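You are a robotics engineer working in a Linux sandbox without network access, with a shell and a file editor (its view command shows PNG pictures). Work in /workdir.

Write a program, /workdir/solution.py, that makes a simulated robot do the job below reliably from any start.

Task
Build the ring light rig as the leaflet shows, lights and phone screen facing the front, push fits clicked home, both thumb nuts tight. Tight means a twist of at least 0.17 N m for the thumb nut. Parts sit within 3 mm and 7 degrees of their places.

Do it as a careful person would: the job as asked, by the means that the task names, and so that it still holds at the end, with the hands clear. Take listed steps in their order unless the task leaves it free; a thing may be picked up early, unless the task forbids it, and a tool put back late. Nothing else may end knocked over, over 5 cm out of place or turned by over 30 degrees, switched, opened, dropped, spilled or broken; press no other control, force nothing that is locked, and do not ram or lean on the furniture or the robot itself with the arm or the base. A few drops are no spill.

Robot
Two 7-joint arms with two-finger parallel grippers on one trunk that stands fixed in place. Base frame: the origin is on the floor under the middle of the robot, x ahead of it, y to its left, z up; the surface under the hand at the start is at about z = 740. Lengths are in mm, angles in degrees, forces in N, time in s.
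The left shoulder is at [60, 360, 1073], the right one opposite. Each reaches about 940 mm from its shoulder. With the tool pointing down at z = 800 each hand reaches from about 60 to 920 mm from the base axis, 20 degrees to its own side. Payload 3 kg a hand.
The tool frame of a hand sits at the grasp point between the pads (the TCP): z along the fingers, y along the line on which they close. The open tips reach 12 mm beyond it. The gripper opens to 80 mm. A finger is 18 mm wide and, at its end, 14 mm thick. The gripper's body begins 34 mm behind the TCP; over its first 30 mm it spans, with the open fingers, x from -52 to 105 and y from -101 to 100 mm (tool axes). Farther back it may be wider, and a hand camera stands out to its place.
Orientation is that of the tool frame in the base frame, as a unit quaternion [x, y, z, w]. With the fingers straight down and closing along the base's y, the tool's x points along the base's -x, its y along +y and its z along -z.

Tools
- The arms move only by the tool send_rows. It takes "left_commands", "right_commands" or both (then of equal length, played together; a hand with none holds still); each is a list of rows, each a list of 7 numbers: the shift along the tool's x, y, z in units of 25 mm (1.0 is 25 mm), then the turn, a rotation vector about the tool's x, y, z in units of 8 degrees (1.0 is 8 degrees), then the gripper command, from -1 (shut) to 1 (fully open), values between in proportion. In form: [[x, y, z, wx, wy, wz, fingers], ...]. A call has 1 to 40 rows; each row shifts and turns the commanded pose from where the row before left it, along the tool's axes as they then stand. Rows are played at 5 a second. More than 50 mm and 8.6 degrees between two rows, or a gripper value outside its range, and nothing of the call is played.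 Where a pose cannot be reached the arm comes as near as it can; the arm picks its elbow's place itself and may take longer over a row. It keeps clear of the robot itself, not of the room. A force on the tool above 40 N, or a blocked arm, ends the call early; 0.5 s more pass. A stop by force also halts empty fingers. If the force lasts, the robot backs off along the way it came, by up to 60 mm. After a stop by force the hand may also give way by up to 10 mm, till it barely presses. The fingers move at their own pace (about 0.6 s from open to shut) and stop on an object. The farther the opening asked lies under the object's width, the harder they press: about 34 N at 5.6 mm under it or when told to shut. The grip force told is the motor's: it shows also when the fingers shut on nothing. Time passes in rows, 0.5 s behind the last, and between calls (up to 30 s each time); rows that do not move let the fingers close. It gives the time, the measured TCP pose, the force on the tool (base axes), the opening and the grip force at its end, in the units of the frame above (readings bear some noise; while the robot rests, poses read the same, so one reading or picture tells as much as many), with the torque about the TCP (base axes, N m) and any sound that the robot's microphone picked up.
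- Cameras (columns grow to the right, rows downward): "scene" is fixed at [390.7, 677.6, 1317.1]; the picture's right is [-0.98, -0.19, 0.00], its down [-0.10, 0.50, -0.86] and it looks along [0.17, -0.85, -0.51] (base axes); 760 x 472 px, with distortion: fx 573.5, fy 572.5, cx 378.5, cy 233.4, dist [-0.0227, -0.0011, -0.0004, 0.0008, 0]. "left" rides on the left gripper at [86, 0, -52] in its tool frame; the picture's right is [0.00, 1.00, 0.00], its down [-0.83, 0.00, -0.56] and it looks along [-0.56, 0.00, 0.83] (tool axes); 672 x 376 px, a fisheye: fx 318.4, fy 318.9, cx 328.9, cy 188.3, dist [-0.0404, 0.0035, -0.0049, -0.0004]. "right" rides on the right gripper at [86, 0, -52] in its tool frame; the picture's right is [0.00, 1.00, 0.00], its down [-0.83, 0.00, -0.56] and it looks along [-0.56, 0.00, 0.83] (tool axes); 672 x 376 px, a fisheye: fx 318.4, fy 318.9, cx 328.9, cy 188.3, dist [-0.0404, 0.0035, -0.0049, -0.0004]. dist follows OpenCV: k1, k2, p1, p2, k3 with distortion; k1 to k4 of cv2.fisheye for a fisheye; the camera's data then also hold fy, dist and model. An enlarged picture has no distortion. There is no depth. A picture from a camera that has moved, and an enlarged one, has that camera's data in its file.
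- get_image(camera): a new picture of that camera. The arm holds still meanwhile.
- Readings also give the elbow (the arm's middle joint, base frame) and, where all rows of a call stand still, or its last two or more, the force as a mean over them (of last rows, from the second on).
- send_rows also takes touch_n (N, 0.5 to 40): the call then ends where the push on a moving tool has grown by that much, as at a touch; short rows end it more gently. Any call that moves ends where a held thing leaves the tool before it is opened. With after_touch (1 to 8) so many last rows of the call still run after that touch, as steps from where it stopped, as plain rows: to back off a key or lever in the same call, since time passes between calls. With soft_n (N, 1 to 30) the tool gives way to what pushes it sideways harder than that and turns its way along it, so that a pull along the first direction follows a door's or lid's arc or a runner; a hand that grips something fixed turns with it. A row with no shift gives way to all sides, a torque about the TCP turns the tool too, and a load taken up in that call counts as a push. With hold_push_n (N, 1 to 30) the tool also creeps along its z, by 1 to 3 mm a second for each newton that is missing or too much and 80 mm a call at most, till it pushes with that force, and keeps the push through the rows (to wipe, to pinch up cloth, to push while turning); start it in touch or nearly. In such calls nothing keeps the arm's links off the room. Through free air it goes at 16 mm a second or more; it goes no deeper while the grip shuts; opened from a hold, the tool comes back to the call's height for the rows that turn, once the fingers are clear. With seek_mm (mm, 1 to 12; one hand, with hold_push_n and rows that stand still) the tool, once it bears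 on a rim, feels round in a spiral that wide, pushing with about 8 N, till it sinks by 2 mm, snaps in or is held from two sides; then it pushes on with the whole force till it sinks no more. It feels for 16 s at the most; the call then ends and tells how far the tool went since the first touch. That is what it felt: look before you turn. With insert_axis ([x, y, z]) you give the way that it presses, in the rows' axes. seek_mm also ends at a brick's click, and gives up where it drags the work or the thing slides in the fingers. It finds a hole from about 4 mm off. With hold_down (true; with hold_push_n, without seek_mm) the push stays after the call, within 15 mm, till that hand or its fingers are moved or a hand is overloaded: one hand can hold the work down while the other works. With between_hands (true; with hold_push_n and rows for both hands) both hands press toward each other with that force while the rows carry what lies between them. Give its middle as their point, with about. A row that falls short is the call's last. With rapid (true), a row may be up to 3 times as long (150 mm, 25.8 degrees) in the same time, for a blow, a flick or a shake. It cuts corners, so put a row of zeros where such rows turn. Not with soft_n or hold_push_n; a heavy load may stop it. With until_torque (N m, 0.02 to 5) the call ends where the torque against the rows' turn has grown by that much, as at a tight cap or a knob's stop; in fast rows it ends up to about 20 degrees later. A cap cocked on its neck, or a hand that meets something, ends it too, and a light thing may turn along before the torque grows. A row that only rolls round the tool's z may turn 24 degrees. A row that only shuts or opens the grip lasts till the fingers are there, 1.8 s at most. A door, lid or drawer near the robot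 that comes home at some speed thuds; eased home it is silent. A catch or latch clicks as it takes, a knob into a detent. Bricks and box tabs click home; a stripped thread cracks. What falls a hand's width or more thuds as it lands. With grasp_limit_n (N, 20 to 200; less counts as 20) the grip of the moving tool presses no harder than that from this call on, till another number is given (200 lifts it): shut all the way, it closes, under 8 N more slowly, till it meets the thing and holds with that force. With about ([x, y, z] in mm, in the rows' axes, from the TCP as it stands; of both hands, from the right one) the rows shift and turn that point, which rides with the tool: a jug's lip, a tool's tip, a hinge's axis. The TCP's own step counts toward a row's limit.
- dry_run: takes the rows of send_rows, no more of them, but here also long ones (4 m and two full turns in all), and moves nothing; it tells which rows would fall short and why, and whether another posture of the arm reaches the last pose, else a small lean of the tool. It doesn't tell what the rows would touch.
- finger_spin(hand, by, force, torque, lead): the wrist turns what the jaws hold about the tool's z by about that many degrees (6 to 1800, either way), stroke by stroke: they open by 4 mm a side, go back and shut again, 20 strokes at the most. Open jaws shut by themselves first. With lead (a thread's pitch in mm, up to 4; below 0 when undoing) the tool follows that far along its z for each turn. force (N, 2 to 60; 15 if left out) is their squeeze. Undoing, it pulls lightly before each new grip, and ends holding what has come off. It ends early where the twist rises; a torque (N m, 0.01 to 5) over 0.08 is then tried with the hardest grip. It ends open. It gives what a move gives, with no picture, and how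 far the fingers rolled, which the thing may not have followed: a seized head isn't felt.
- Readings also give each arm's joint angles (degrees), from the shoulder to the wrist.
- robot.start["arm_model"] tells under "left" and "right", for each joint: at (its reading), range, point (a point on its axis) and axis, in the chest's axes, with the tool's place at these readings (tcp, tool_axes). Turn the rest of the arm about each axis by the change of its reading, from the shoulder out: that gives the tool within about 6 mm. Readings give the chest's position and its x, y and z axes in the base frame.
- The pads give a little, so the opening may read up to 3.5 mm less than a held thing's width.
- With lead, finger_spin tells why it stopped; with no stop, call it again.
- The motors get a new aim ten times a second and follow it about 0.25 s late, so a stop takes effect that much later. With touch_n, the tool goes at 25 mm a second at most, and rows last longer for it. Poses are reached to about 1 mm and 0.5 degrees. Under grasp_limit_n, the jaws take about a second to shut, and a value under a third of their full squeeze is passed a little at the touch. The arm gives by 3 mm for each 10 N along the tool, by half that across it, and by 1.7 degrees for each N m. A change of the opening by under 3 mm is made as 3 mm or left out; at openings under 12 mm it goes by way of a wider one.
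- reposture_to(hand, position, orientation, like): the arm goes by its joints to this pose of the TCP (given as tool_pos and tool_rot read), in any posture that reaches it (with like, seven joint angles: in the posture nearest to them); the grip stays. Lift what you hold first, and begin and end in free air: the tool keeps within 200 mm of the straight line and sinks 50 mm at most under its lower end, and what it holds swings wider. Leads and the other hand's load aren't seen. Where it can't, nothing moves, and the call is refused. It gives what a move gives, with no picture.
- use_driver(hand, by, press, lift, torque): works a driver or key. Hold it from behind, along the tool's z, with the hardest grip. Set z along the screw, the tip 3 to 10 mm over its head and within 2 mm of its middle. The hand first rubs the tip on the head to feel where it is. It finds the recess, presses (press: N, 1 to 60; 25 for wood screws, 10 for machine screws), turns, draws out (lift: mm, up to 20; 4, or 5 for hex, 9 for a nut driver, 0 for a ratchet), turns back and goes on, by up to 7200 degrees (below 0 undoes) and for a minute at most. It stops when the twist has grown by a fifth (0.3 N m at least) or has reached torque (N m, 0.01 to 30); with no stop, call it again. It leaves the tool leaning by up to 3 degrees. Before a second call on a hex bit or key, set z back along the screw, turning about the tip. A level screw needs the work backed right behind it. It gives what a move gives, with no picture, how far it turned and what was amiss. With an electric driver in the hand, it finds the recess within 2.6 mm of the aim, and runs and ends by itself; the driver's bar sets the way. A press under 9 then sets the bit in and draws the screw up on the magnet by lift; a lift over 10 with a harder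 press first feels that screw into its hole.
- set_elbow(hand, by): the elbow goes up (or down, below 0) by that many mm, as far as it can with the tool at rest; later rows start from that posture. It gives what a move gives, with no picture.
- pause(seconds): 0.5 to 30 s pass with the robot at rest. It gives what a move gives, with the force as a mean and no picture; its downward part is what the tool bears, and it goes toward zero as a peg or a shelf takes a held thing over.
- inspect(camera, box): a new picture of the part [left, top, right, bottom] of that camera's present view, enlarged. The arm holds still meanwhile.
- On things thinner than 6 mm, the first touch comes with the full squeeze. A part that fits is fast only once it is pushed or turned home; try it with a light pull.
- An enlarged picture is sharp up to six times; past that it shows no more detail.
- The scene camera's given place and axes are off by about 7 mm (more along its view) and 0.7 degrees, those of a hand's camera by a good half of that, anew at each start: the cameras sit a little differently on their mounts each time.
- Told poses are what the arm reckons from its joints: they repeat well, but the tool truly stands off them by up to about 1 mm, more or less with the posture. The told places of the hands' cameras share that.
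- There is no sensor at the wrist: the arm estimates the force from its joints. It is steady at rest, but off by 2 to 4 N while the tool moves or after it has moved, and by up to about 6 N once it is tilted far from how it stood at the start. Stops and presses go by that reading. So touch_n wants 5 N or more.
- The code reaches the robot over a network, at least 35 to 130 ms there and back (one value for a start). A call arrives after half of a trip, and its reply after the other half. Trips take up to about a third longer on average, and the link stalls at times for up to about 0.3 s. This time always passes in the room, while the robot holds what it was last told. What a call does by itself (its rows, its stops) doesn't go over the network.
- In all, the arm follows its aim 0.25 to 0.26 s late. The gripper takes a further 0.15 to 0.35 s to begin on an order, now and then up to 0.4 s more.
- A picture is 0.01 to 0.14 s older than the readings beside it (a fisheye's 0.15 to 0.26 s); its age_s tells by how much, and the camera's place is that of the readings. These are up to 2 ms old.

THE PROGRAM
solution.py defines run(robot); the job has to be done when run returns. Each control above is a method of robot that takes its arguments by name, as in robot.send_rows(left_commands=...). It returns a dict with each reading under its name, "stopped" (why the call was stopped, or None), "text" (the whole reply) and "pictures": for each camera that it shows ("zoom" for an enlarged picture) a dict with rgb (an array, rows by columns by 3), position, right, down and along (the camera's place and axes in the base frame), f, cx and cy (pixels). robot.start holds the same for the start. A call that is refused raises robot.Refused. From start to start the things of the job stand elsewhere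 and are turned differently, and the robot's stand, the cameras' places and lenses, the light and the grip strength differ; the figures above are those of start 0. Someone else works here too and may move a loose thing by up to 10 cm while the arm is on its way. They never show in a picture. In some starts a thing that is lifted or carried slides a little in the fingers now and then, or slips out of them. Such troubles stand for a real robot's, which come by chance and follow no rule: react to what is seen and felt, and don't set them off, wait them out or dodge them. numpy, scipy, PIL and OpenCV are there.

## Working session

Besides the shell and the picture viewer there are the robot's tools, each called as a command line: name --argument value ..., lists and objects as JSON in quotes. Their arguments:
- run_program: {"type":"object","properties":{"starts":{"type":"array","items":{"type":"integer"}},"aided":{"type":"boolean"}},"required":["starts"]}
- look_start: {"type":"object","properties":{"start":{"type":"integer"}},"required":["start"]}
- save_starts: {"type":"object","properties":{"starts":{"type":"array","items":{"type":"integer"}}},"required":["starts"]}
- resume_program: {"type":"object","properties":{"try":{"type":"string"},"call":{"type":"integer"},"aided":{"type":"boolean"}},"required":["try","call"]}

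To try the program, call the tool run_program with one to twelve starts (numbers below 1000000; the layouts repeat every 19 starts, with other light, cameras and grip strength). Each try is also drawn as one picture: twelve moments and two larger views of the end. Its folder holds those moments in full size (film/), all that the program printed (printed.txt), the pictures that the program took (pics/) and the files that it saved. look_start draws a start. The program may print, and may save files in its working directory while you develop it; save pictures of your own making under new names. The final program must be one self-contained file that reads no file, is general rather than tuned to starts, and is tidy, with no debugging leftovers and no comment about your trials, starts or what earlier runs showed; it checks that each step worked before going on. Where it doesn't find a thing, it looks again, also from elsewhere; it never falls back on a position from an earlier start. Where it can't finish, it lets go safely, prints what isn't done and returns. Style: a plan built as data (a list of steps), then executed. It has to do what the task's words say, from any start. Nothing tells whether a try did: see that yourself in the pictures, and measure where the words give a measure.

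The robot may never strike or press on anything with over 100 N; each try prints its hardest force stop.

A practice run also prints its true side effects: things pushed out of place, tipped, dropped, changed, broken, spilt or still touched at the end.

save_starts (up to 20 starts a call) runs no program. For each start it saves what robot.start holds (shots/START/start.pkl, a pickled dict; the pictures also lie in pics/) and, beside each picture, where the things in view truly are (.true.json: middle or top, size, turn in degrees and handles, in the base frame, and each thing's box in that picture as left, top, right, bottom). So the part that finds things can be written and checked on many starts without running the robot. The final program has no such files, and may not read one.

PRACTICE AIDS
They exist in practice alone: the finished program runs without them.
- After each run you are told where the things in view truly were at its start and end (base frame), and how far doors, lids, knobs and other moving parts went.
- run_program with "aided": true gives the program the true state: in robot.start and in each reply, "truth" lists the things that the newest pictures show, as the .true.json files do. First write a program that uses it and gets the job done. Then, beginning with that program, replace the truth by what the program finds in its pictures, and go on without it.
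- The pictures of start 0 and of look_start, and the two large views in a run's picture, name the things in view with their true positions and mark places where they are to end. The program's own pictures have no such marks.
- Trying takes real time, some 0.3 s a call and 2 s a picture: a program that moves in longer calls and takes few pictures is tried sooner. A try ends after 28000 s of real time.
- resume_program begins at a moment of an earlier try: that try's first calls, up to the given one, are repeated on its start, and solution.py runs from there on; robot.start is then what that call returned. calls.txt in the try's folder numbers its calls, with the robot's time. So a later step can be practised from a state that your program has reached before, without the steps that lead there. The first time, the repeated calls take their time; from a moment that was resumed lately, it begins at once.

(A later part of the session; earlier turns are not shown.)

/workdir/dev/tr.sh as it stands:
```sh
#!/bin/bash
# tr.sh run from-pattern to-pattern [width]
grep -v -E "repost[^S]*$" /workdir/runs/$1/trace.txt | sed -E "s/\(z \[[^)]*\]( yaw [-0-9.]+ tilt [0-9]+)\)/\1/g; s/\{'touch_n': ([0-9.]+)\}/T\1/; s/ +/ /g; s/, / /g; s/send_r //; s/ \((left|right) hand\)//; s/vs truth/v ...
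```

View /tmp/a.png

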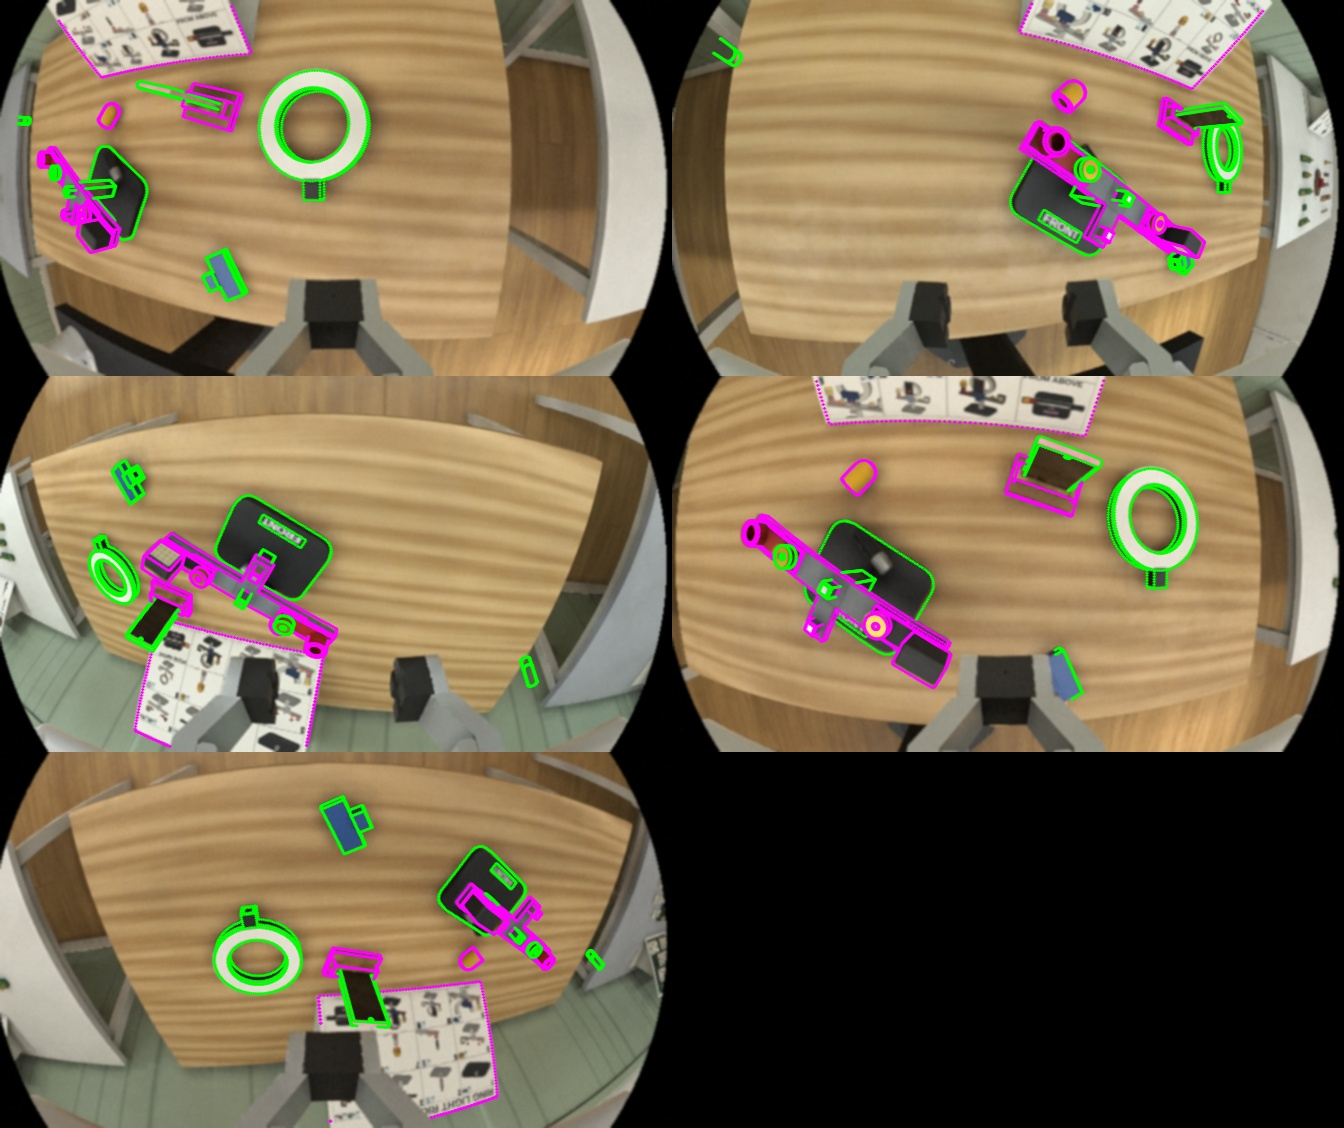

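```bash
cd /workdir && dev/tr.sh 029_start18 "step 9" "step 10" 200 | head -8; dev/tr.sh 029_start28 "step 12" "step 13" 170 | grep -A3 -B4 "clear way" | head -12; dev/tr.sh 029_start20 "step 11" "step 12" 200 | head -24;  dev/tr.sh 029_start24 "step 10" "step 11" 200 | head -10
```

```text
[412] ===== step 9 microphone (cpu 184)
[412] route left 4.0 grasp [ 0. -3. 52.] [ 0. 1. -0.] w22
[414] l 1 -> [819.7 147.8 823.7] F[0.4 1.3 1.8] M[-0.26 0.15 -0.03] w37.2/0
[416] #32 locate: microphone NONE
[417] #33 search: microphone [878.9 76. 750.8] vs [-0.1 -0. -0.2] yaw -16.0 tilt 90
[417] PRINT microphone: no hand can get at the microphone
[417] PRINT microphone: no hand can get at the microphone
[417] PRINT microphone: no hand can get at the microphone
[591] r 1 -> [709.4 -92.1 873.4] F[0.7 -0.8 -2.0] M[-0.09 0.28 -0.14] w39.9/0
[592] r 6 -> [659.5 -63.2 889.5] F[3.5 -0.9 0.4] M[0.13 0.58 -0.32] w39.9/0
[597] #51 fit [0.55 0.5 ] [0.56 0.51]: phone cradle [715. -94.8 890.5] vs [0. 0.2 0.5] yaw 57.0 tilt 0; cross bar [ 739.3 -108.9 865.4] vs [ 0.3 0.1 -0.6] yaw -120.0 tilt
[597] phone cradle sits [-0. 0.1 1.6 0.3 0.2 -2.5]
[597] PRINT phone cradle: the left arm finds no clear way
[601] #52 fit [0.54 0.5 ] [0.55 0.51]: phone cradle [715. -94.8 890.5] vs [0. 0.2 0.5] yaw 57.0 tilt 0; cross bar [ 739.3 -108.9 865.4] vs [ 0.3 0.1 -0.6] yaw -120.0 tilt
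[601] phone cradle sits [-0. 0.1 1.6 0.3 0.2 -2.6]
[601] PRINT phone cradle: the left arm finds no clear way
[605] #53 fit [0.54 0.5 ] [0.55 0.51]: phone cradle [715. -94.8 890.5] vs [0. 0.2 0.5] yaw 57.0 tilt 0; cross bar [ 739.3 -108.9 865.4] vs [ 0.3 0.1 -0.6] yaw -120.0 tilt
[605] phone cradle sits [-0. 0.1 1.6 0.3 0.2 -2.5]
[605] PRINT phone cradle: the left arm finds no clear way
[609] #54 fit [0.54 0.5 ] [0.56 0.51]: phone cradle [715. -94.8 890.5] vs [0. 0.2 0.5] yaw 57.0 tilt 0; cross bar [ 739.3 -108.9 865.4] vs [ 0.3 0.1 -0.6] yaw -120.0 tilt
[520] ===== step 11 ring light (cpu 201)
[520] route right 5.2 grasp [ -2. -6. 172.] [ 0.3 1. -0. ] w26
[523] r 1 -> [820.3 -583.4 826.1] F[-0.5 -0.1 -0.2] M[0.08 -0.16 0.03] w41.6/0
[525] #44 locate: ring light [ 742.2 -601.1 752. ] vs [1.2 0.9 0. ] yaw -90.0 tilt 90
[526] r 4 T8.0 -> [821.0 -599.7 757.1] F[-1.0 0.6 2.3] M[-0.01 -0.19 -0.06] w41.6/0
[527] r 1 -> [821.7 -599.5 757.4] F[-1.7 0.7 2.3] M[-0.12 -0.41 -0.01] w0.0/34
[528] r 1 -> [821.7 -599.5 757.4] F[-1.7 0.8 2.4] M[-0.12 -0.4 0.01] w41.6/0
[529] r 3 -> [820.1 -583.4 824.7] F[-1.2 -0.5 -0.6] M[0.05 -0.22 0.0] w41.6/0
[529] PRINT the fingers shut to 0 mm and did not find the ring light
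[531] #45 locate: ring light NONE
[532] #46 search: ring light [ 683.8 -644.8 752. ] vs [1.8 1.2 0. ] yaw -92.0 tilt 90
[532] route right 4.7 grasp [ 0. -3. 172.] [ 0. 1. -0.] w26
[535] r 1 -> [762.9 -647.3 825.2] F[-1.4 0.9 1.1] M[-0.15 -0.37 -0.01] w41.6/0
[537] #47 locate: ring light [ 683.9 -647. 752. ] vs [ 1.9 -1. 0. ] yaw -92.0 tilt 90
[538] r 4 T8.0 -> [762.4 -649.6 754.6] F[-1.7 -1.0 2.1] M[0.03 -0.33 0.07] w41.6/0
[539] r 1 -> [762.6 -649.3 754.8] F[-2.1 -1.0 4.3] M[0.12 0.16 -0.03] w25.6/44
[540] r 4 -> [763.4 -649.2 794.9] F[0.3 -0.2 -1.5] M[-0.12 -0.28 0.01] w25.6/44
[541] r repost -> [765.3 -588.9 918.0] F[0.8 1.8 6.2] M[-0.12 -0.04 -0.05] w0.0/34 dq28 STOP stopped: the held thing left the tool
[541] PRINT ring light: the ring light slipped out of the fingers
[558] #48 survey table [ 410. -905.] mounts [array([-0.3 -3.5 -3.7 0.1 0.4 -0.1]) array([-2.9 1.8 -4.9 -0.3 0.2 -0.1])]
[558] base [ 0.4 -0.8 0. ] ; leaflet [ 2.2 -0.5 -0.5] ; ring ligh [0.4 0.4 0. ] ; cross bar [-0.1 -1.1 -0.5] ; phone [ 1.8 -0.1 0. ] ; microphon [0.9 0.3 0. ] ; phone cra [-0.2 -0. -0.2] ; fill ligh [
[558] route right 6.0 grasp [-66. -3. 106.] [0. 1. 0.] w26
[561] r 1 -> [786.5 -576.2 824.8] F[-1.7 0.3 1.9] M[-0.01 -0.23 0.06] w41.9/0
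[563] #49 locate: ring light [ 760.5 -637.9 752. ] vs [2.5 0.1 0. ] yaw -103.0 tilt 90
[485] ===== step 10 foam windshield (cpu 307)
[485] route left 4.8 grasp [ 0. 0. 14.] [ 0. 1. -0.] w38
[487] l 1 -> [610.5 6.8 828.6] F[-1.2 0.9 -0.7] M[-0.03 -0.01 0.32] w53.5/0
[489] #39 locate: foam windshield [619.2 6.7 758.8] vs [-0.8 0.7 0.8] yaw 170.0 tilt 88
[490] l 4 T8.0 -> [610.5 8.2 758.9] F[-2.2 1.7 -0.3] M[-0.14 -0.07 0.24] w53.5/0
[491] l 1 -> [610.5 8.2 759.0] F[-2.1 1.7 -0.4] M[-0.13 -0.07 0.25] w37.4/0
[492] l 1 -> [610.5 8.1 759.5] F[-3.2 0.2 2.6] M[0.03 -0.12 0.23] w26.0/4
[493] l 1 -> [610.5 8.1 759.3] F[-1.6 -1.2 -0.4] M[0.17 0.0 0.16] w53.5/0
[494] l 3 -> [610.1 7.0 828.7] F[-2.5 1.2 -0.3] M[-0.02 -0.2 0.2] w53.5/0
[494] PRINT the fingers shut to 26 mm and did not find the foam windshield
```

```bash
cd /workdir && wc -l src/*.py && cat src/00_header.py src/10_geometry.py src/20_parts.py
```

```text
    31 src/00_header.py
   219 src/10_geometry.py
   178 src/20_parts.py
   174 src/30_views.py
   218 src/35_finding.py
   160 src/40_kinematics.py
   196 src/50_cell.py
   315 src/60_planning.py
   215 src/65_looking.py
   475 src/70_skills.py
    73 src/80_plan.py
  2254 total
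"""Builds the ring light rig with two arms.

The hand cameras find the parts by colour and measure them by fitting their shapes to the pictures' edges.
Grasps, handovers and ways through the air are planned against everything that was found. PLAN, at the end
of this file, lists the leaflet's steps; run() carries them out, checks each one and repeats it if it failed.
"""

import copy
import itertools
from collections import namedtuple
from functools import cached_property

import cv2
import numpy as np
from scipy.sparse.csgraph import dijkstra
from scipy.spatial import ConvexHull
from scipy.spatial.distance import cdist
from scipy.spatial.transform import Rotation

TABLE = 740.0
SIDES = ("left", "right")


class Trouble(Exception):
    """Something did not go as planned; the step can be tried again."""


class Refusal(Trouble):
    """The robot has refused a call."""


# ---------------------------------------------------------------------------------------------
# Geometry: poses are 4 x 4 matrices, lengths are in mm, angles in degrees
# ---------------------------------------------------------------------------------------------

X, Y, Z = np.eye(3)


def unit(v):
    v = np.asarray(v, float)
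    return v / np.maximum(np.linalg.norm(v, axis=-1, keepdims=True), 1e-12)


def pose(position=(0, 0, 0), rotation=np.eye(3)):
    T = np.eye(4)
    T[:3, :3], T[:3, 3] = rotation, position
    return T


def shift(x=0.0, y=0.0, z=0.0):
    return pose((x, y, z))


def turn(axis, degrees=1.0):
    return pose(rotation=cv2.Rodrigues(np.radians(degrees) * np.asarray(axis, float))[0])


inverse = np.linalg.inv


def apply(T, points):
    """Points moved by a pose, or by each of a stack of poses."""
    moved = np.asarray(points) @ np.swapaxes(T[..., :3, :3], -1, -2)
    return moved + (T[..., None, :3, 3] if np.ndim(points) > 1 else T[..., :3, 3])


def axes(z, y):
    """The rotation with this z axis whose y axis is nearest to y."""
    z = unit(z)
    y = unit(y - z * np.dot(y, z))
    return np.column_stack([np.cross(y, z), y, z])


def from_twist(v):
    """The pose of a shift (mm) and a rotation vector (degrees)."""
    return pose(v[:3], turn(v[3:])[:3, :3])


def rotation_vectors(R):
    """The rotation vectors (radians) of many rotations that fall short of a half turn."""
    skew = (R - R.transpose(0, 2, 1))[:, [2, 0, 1], [1, 2, 0]] / 2
    return unit(skew) * np.arctan2(np.linalg.norm(skew, axis=1), (np.trace(R, axis1=1, axis2=2) - 1) / 2)[:, None]


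def to_twist(T):
    return np.r_[T[:3, 3], Rotation.from_matrix(T[:3, :3]).as_rotvec(degrees=True)]


def apart(A, B):
    """The distance and the angle between two poses."""
    v = to_twist(inverse(A) @ B)
    return np.linalg.norm(v[:3]), np.linalg.norm(v[3:])


def angle_between(a, b):
    return np.degrees(np.arccos(np.clip(np.dot(unit(a), unit(b)), -1, 1)))


def align(a, b):
    """The least turn that takes direction a to direction b."""
    axis = np.cross(unit(a), unit(b))
    if np.linalg.norm(axis) < 1e-9:
        axis = np.cross(a, X if abs(unit(a)[0]) < 0.9 else Y)
    return turn(unit(axis), angle_between(a, b))


class Solid:
    """A convex body, lofted through rings that have equally many points."""

    def __init__(self, rings, colour, crease=35):
        rings = np.asarray(rings, float)
        levels, n = rings.shape[:2]
        self.points, self.colour = rings.reshape(-1, 3), colour
        index = lambda i, j: i * n + j % n
        self.faces = [[index(i, j), index(i, j + 1), index(i + 1, j + 1), index(i + 1, j)]
                      for i in range(levels - 1) for j in range(n)]
        self.faces += [list(range(n)), list(range((levels - 1) * n, levels * n))]
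        middle, planes = self.points.mean(0), []
        for face in self.faces:
            corners = self.points[face]
            normal = unit(np.cross(corners, np.roll(corners, -1, 0)).sum(0))
            normal *= np.sign(normal @ (corners.mean(0) - middle))
            planes.append(np.r_[normal, -(self.points @ normal).max()])
        self.planes = np.array(planes)
        cap = len(self.faces) - 2
        self.edges = [(index(i, j), index(i, j + 1), index(i - 1, j) if i else cap,
                       index(i, j) if i < levels - 1 else cap + 1) for i in range(levels) for j in range(n)]
        self.edges += [(index(i, j), index(i + 1, j), index(i, j - 1), index(i, j))
                       for i in range(levels - 1) for j in range(n)]
        self.crease = np.cos(np.radians(crease))


def outline(half_x, half_y, radius=0.0, steps=1):
    """A rectangle about the origin, its corners rounded."""
    points = []
    for k, (sx, sy) in enumerate([(1, 1), (-1, 1), (-1, -1), (1, -1)]):
        for a in np.radians(90 * k + np.linspace(0, 90, steps + 1)) if radius else [0]:
            points.append([sx * (half_x - radius) + radius * np.cos(a), sy * (half_y - radius) + radius * np.sin(a)])
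    return np.array(points)


def circle(radius, n=32):
    a = np.radians(360 / n * np.arange(n))
    return radius * np.column_stack([np.cos(a), np.sin(a)])


def level(points, z, x=0.0, y=0.0):
    return np.column_stack([points + (x, y), np.full(len(points), float(z))])


def box(xs, ys, zs, colour, bevel=0.0):
    x, y, half_x, half_y = np.mean(xs), np.mean(ys), np.ptp(xs) / 2, np.ptp(ys) / 2
    if not bevel:
        return Solid([level(outline(half_x, half_y), z, x, y) for z in zs], colour)
    rim, side = outline(half_x - bevel, half_y - bevel, 0.1), outline(half_x, half_y, bevel)
    rings = [(rim, zs[0]), (side, zs[0] + bevel), (side, zs[1] - bevel), (rim, zs[1])]
    return Solid([level(ring, z, x, y) for ring, z in rings], colour, crease=70)


def peg(half, zs, colour, x=0.0, y=0.0):
    rings = [(half, zs[0]), (half, zs[1] - 2), (half - 1.5, zs[1])]
    return Solid([level(outline(h, h), z, x, y) for h, z in rings], colour)


def lathe(profile, colour, x=0.0, y=0.0, n=32, crease=35):
    return Solid([level(circle(r, n), z, x, y) for r, z in profile], colour, crease)


def upright(points, y):
    """Points of the x-z plane at this y."""
    return np.column_stack([points[:, 0], np.full(len(points), float(y)), points[:, 1]])


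class Shape:
    """A rigid thing: convex solids, and marks (closed lines on its faces, with the face's normal)."""

    def __init__(self, solids, marks=(), step=2.0):
        self.solids = solids
        self.points = np.vstack([s.points for s in solids])
        self.low, self.high = self.points.min(0), self.points.max(0)
        self.middle = (self.low + self.high) / 2
        self.radius = np.linalg.norm(self.points - self.middle, axis=1).max()
        self.planes = np.vstack([s.planes for s in solids])
        self.first = np.cumsum([0] + [len(s.planes) for s in solids])[:-1]
        lines = [(s.points[i], s.points[j], s.planes[a, :3], s.planes[b, :3], s.planes[a, :3] @ s.planes[b, :3] < s.crease, k)
                 for k, s in enumerate(solids) for i, j, a, b in s.edges]
        lines += [(p, q, normal, normal, True, -1) for loop, normal in marks for p, q in zip(loop, np.roll(loop, -1, 0))]
        start, end, normal_a, normal_b, sharp, owner = (np.array(column) for column in zip(*lines))
        length = np.linalg.norm(end - start, axis=1)
        count = np.where(length < 0.15 * step, 0, np.ceil(length / step)).astype(int)
        line = np.repeat(np.arange(len(count)), count)
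        along = np.concatenate([(np.arange(c) + 0.5) / max(c, 1) for c in count])
        at = start[line] + along[:, None] * (end - start)[line]
        keep = owner[line] < 0
        keep[~keep] = self._exposed(at[~keep], normal_a[line][~keep], normal_b[line][~keep], owner[line][~keep])
        line = line[keep]
        self.edge, self.share = at[keep], length[line] / count[line] / step
        self.tangent, self.sharp = unit(end - start)[line], sharp[line]
        self.normal_a, self.normal_b = normal_a[line], normal_b[line]
        self.spacing = 1.5 * step
        self._cover(self.spacing)

    def _exposed(self, at, normal_a, normal_b, owner):
        """Edge points that do not lie on a joint between two solids of one colour."""
        colours = np.array([s.colour for s in self.solids])
        alike = colours[owner][:, None] == colours
        inward_a = unit(normal_a * np.sum(normal_a * normal_b, 1, keepdims=True) - normal_b)
        inward_b = unit(normal_b * np.sum(normal_a * normal_b, 1, keepdims=True) - normal_a)
        covered_a = self.depths(at + 0.05 * normal_a + 0.2 * inward_a) < 0
        covered_b = self.depths(at + 0.05 * normal_b + 0.2 * inward_b) < 0
        later = owner[:, None] < np.arange(len(colours))
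        return ~((covered_a | covered_b) & (alike | later)).any(1) & ~(covered_a.any(1) & covered_b.any(1))

    def _cover(self, step):
        """Spreads points evenly over the outer surface."""
        skin, normals, colours, count = [], [], [], 0.0
        for solid in self.solids:
            for face, plane in zip(solid.faces, solid.planes):
                a = solid.points[face].mean(0)
                for b, c in zip(solid.points[face], np.roll(solid.points[face], -1, 0)):
                    new = count + np.linalg.norm(np.cross(b - a, c - a)) / 2 / step ** 2
                    for k in range(int(count), int(new)):
                        u, v = k * 0.754877666 % 1, k * 0.569840291 % 1
                        u, v = (u, v) if u + v < 1 else (1 - u, 1 - v)
                        skin.append(a + u * (b - a) + v * (c - a))
                        normals.append(plane[:3])
                        colours.append(solid.colour)
                    count = new
        skin, normals = np.array(skin), np.array(normals)
        outer = self.distance(skin + 0.01 * normals) > 0
        self.skin, self.skin_normal, self.skin_colour = skin[outer], normals[outer], np.array(colours)[outer]

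    def depths(self, points):
        return np.maximum.reduceat(points @ self.planes[:, :3].T + self.planes[:, 3], self.first, axis=1)

    def distance(self, points):
        """A lower bound of the points' distance from the shape; negative inside."""
        return self.depths(points).min(1)

    def hides(self, points, eye):
        """Whether the shape stands between each point and the eye."""
        near = points @ self.planes[:, :3].T + self.planes[:, 3]
        slope = self.planes[:, :3] @ eye + self.planes[:, 3] - near
        slope[np.abs(slope) < 1e-9] = 1e-9
        cut = -near / slope
        enter = np.maximum.reduceat(np.where(slope < 0, cut, 0), self.first, axis=1)
        leave = np.minimum.reduceat(np.where(slope > 0, cut, 1), self.first, axis=1)
        return (np.maximum(enter, 0) < np.minimum(leave, 1)).any(1)


# ---------------------------------------------------------------------------------------------
# The parts. Each has its own frame: z up and the front toward -y, as it sits in the finished rig
# ---------------------------------------------------------------------------------------------

Pinch = namedtuple("Pinch", "centre across width cost", defaults=[0.0])
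Grasps = namedtuple("Grasps", "poses widths costs")


class Kind:
    """What is known of a kind of thing: its shape, into how many equal turns about z it is symmetric,
    where the fingers may pinch it, and a hull to keep clear of."""

    def __init__(self, shape, turns=1, pinches=(), hull=None, rests=None, yaws=range(0, 360, 15), soft=False, light=True):
        self.shape, self.hull, self.pinches, self.yaws = shape, hull or shape, pinches, yaws
        self.symmetry = np.array([turn(Z, 360 * k / turns) for k in range(turns)])
        self.round = turns > 4
        self.weight_at, self.soft, self.light = shape.skin.mean(0), soft, light
        if rests is not None:
            self.rests = rests

    def twin(self, T, near):
        """Of the poses that its symmetry makes the same as T, the one that is turned most like `near`."""
        twins = T @ self.symmetry
        return twins[np.argmax(np.sum(twins[:, :3, :3] * near[:3, :3], (1, 2)))]

    @cached_property
    def rests(self):
        """The poses in which it can lie still on the plane z = 0."""
        hull, found = ConvexHull(self.shape.points), []
        for plane in hull.equations[np.argsort(-(hull.equations[:, :3] @ self.weight_at + hull.equations[:, 3]))]:
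            alike = lambda d: (abs(angle_between(d, Z) - angle_between(plane[:3], Z)) if self.round else
                               min(angle_between(S[:3, :3] @ d, plane[:3]) for S in self.symmetry)) < 12
            down = np.array([0, np.hypot(*plane[:2]), plane[2]]) if self.round else plane[:3]
            T = shift(z=-plane[3]) @ align(down, -Z)
            points, weight = apply(T, self.shape.points), apply(T, self.weight_at)
            foot = ConvexHull(points[points[:, 2] < 0.6, :2]).equations
            inset = -np.max(foot[:, :2] @ weight[:2] + foot[:, 2])
            if inset > (0 if self.round else 0.1 * weight[2]) and not any(alike(d) for d, _ in found):
                found.append((plane[:3], T))
        return [T for _, T in found]

    @cached_property
    def grasps(self):
        """Tool poses in the thing's frame (but for its symmetry) in which the hand is clear of it."""
        found = []
        for pinch in self.pinches:
            across = unit(pinch.across)
            first = unit(np.cross(across, np.cross(Z if abs(across[2]) < 0.99 else X, across)))
            for lean, side, back in itertools.product(range(0, 360, 15), (1, -1), (0, 3, 6, 9)):
                T = pose(pinch.centre, axes(turn(across, lean)[:3, :3] @ first, side * across)) @ shift(z=-back)
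                found.append((T, pinch.width, pinch.cost + 0.1 * back))
        grasps = Grasps(*map(np.array, zip(*found)))
        centres, radii = hand_balls(grasps.poses, np.minimum(grasps.widths + 8, 80))
        return pick_out(grasps, clearance(centres, radii, [(self.hull, np.eye(4))], 2) > 0.5)

    @cached_property
    def outer_points(self):
        """A few hundred points that stand for it when it is carried."""
        corners = np.unique(np.round(self.hull.points / 3), axis=0, return_index=True)[1]
        return np.vstack([self.hull.points[corners], self.hull.skin[::max(1, len(self.hull.skin) // 250)]])


def pick_out(table, rows):
    """These rows of a tuple of equally long arrays."""
    return type(table)(*(column[rows] for column in table))


def square_mark(half, z, facing):
    return level(outline(half, half), z), facing * Z


def round_mark(radius, z, facing, x=0.0):
    return level(circle(radius), z, x), facing * Z


def base():
    slab = Solid([level(outline(90 - inset, 70 - inset, 24.5 - inset, 4), z) for inset, z in
                  [(1.5, 0), (0, 1.5), (0, 18.5), (1.5, 20)]], "black", crease=70)
    text = box((-40, 40), (-61, -43), (20, 20.02), "print")
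    shape = Shape([slab, peg(8, (20, 42), "steel", y=10), text], step=4)
    return Kind(shape, rests=[np.eye(4)], light=False, pinches=[Pinch((0, 10, 34), X, 16), Pinch((0, 10, 34), Y, 16)])


def column():
    shape = Shape([box((-12, 12), (-12, 12), (0, 90), "steel"), peg(7, (90, 124), "steel")], [square_mark(9, 0, -1)])
    return Kind(shape, turns=4, pinches=[
        Pinch((0, 0, 105), X, 14), Pinch((0, 0, 74), X, 24, 0.2), Pinch((0, 0, 45), X, 24, 0.4)])


def bar():
    solids = [box((-145, 145), (-18, 18), (0, 12), "grey"), box((-14, 14), (-66, -18), (0, 12), "grey"),
              peg(7, (12, 30), "steel", y=-52)]
    solids += [lathe([(2.7, 12), (2.7, 31)], "steel", x=x, n=12) for x in (-70, 70)]
    solids += [box((95 * s, 145 * s), (15 * t, 18 * t), (12, 16), "grey") for s in (-1, 1) for t in (-1, 1)]
    pinches = [Pinch((s * x, 0, 7), Y, 36, cost) for s in (-1, 1) for x, cost in [(28, 0), (48, 0.5), (110, 3)]]
    return Kind(Shape(solids, [square_mark(7.3, 12, 1), square_mark(7.3, 0, -1)], step=3),
                pinches=pinches + [Pinch((0, -33, 7), X, 28, 0.6), Pinch((0, 8, 6), Z, 12, 3)])


def holder():
    shape = Shape([box((-75, 14), (-14, 14), (0, 6), "red"), lathe([(15.2, 6), (15.2, 32)], "red", x=-56)],
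                  [square_mark(3.55, 6, 1), square_mark(3.55, 0, -1), round_mark(11.6, 32, 1, -56)])
    return Kind(shape, pinches=[
        Pinch((-56, 0, 19), Y, 30), Pinch((-56, 0, 20), X, 30, 0.5), Pinch((-18, 0, 4), Y, 28, 2), Pinch((-14, 0, 3), Z, 6, 1), Pinch((-56, 0, 16), Z, 32, 1)])


def fill_light():
    solids = [box((-14, 74.5), (-14, 14), (0, 6), "black"), box((35.5, 81.5), (-13, 13), (6, 52), "black", 1.6),
              box((37.5, 79.5), (-13.1, -13), (8.5, 49), "print")]
    return Kind(Shape(solids, [square_mark(3.55, 6, 1), square_mark(3.55, 0, -1)]), pinches=[
        Pinch((50, 0, 36), Y, 26), Pinch((68, 0, 36), Y, 26, 0.4), Pinch((58.5, 0, 32), X, 46, 0.8),
        Pinch((56, 0, 26), Z, 52, 1), Pinch((14, 0, 3), Z, 6, 1.5)])


def thumb_nut():
    shape = Shape([lathe([(7.8, 0), (7.8, 4)], "yellow"), lathe([(13.3, 4), (13.3, 16)], "yellow")],
                  [round_mark(3.3, 16, 1), round_mark(4.1, 0, -1)])
    return Kind(shape, turns=12, pinches=[Pinch((0, 0, 12), X, 25), Pinch((7, 0, 8), Z, 16, 1)])


def microphone():
    shape = Shape([lathe([(9.7, 0), (10.9, 1.2), (10.9, 46)], "black", crease=60),
                   lathe([(10.9, 46), (10.9, 68), (8.5, 71)], "steel", crease=70)])
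    return Kind(shape, turns=12, pinches=[
        Pinch((0, 0, 52), X, 22), Pinch((0, 0, 43), X, 22, 0.1), Pinch((0, 0, 15), X, 22, 0.5),
        Pinch((0, 0, 35.5), Z, 71, 2)])


def foam():
    shape = Shape([lathe([(18.9, 0), (18.9, 26), (18.2, 34), (15, 40), (10.5, 44), (4, 46)], "yellow", crease=70)],
                  [round_mark(13, 0, -1)])
    return Kind(shape, turns=12, soft=True, pinches=[Pinch((0, 0, 22), X, 38), Pinch((0, 0, 14), X, 38, 0.3)])


def ring_light():
    def band(n, layers):
        spokes = circle(1, n)
        pieces = [np.array([a * 53.2, a * 79.3, b * 79.3, b * 53.2]) + (0, 105.7) for a, b in zip(spokes, np.roll(spokes, 1, 0))]
        return [Solid([upright(piece, y) for y in ys], colour) for piece in pieces for ys, colour in layers]

    stem = box((-12, 12), (-12, 12), (0, 32), "black")
    shape = Shape([stem] + band(32, [((-4, 12), "black"), ((-12, -4), "white")]), [square_mark(8.4, 0, -1)], step=4)
    pinches = []
    for spoke in circle(1, 12):
        outward = np.array([spoke[0], 0, spoke[1]])
        centre = 66 * outward + (0, 0, 105.7)
        pinches += [Pinch(centre, across, width, abs(centre[0]) / 40 + centre[2] / 300) for across, width in [(outward, 26), (Y, 24)]]
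    return Kind(shape, pinches=pinches, hull=Shape([stem] + band(16, [((-12, 12), "black")]), step=4))


def cradle():
    shape = Shape([box((-14, 14), (-14, 14), (0, 20), "blue"), box((-39.5, 39.5), (-9, 9), (20, 54), "blue")],
                  [square_mark(8.4, 0, -1), (level(outline(36.5, 6), 54), Z)])
    return Kind(shape, turns=2, pinches=[
        Pinch((0, -3, 7), X, 28), Pinch((0, 3, 7), X, 28), Pinch((0, 0, 10), Y, 28, 0.3), Pinch((0, 0, 40), Y, 18),
        Pinch((27, 0, 40), Y, 18, 0.8), Pinch((27, 0, 37), Z, 34, 1)])


def phone():
    solids = [box((-35, 35), (-4.5, 4.5), (0, 142), "pink", 2), box((-32, 32), (-4.6, -4.5), (3.5, 138), "black")]
    kind = Kind(Shape(solids, [(upright(circle(3, 12) + (0, 133), -4.7), -Y)], step=3), pinches=[
        Pinch((0, 0, 128), Y, 9), Pinch((0, 0, 120), X, 70, 0.5), Pinch((0, 0, 85), X, 70, 0.5), Pinch((0, 0, 14), Y, 9, 1),
        Pinch((22, 0, 85), Y, 9, 1), Pinch((-22, 0, 85), Y, 9, 1)])
    kind.rests = [shift(z=12), shift(z=4.5) @ turn(X, -90), shift(z=4.5) @ turn(X, 90)]
    return kind


def phone_rest():
    return Kind(Shape([box((-50, 50), (-30, 30), (0, 12), "wood"), box((-44, 44), (-13, 13), (12, 30), "wood")], step=3), rests=[np.eye(4)])


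def leaflet():
    prism = lambda side, colour: Solid([[(x, y, z) for y, z in side] for x in (-210, 210)], colour)
    sheet, stand = [(-96, 0), (-95, 0), (57, 265), (56, 265)], [(-95, 0), (96, 0), (57, 265)]
    return Kind(Shape([prism(sheet, "paper")], step=8), rests=[np.eye(4)], yaws=range(-135, -44, 15),
                hull=Shape([prism(sheet, "paper"), prism(stand, "paper")], step=20))
```

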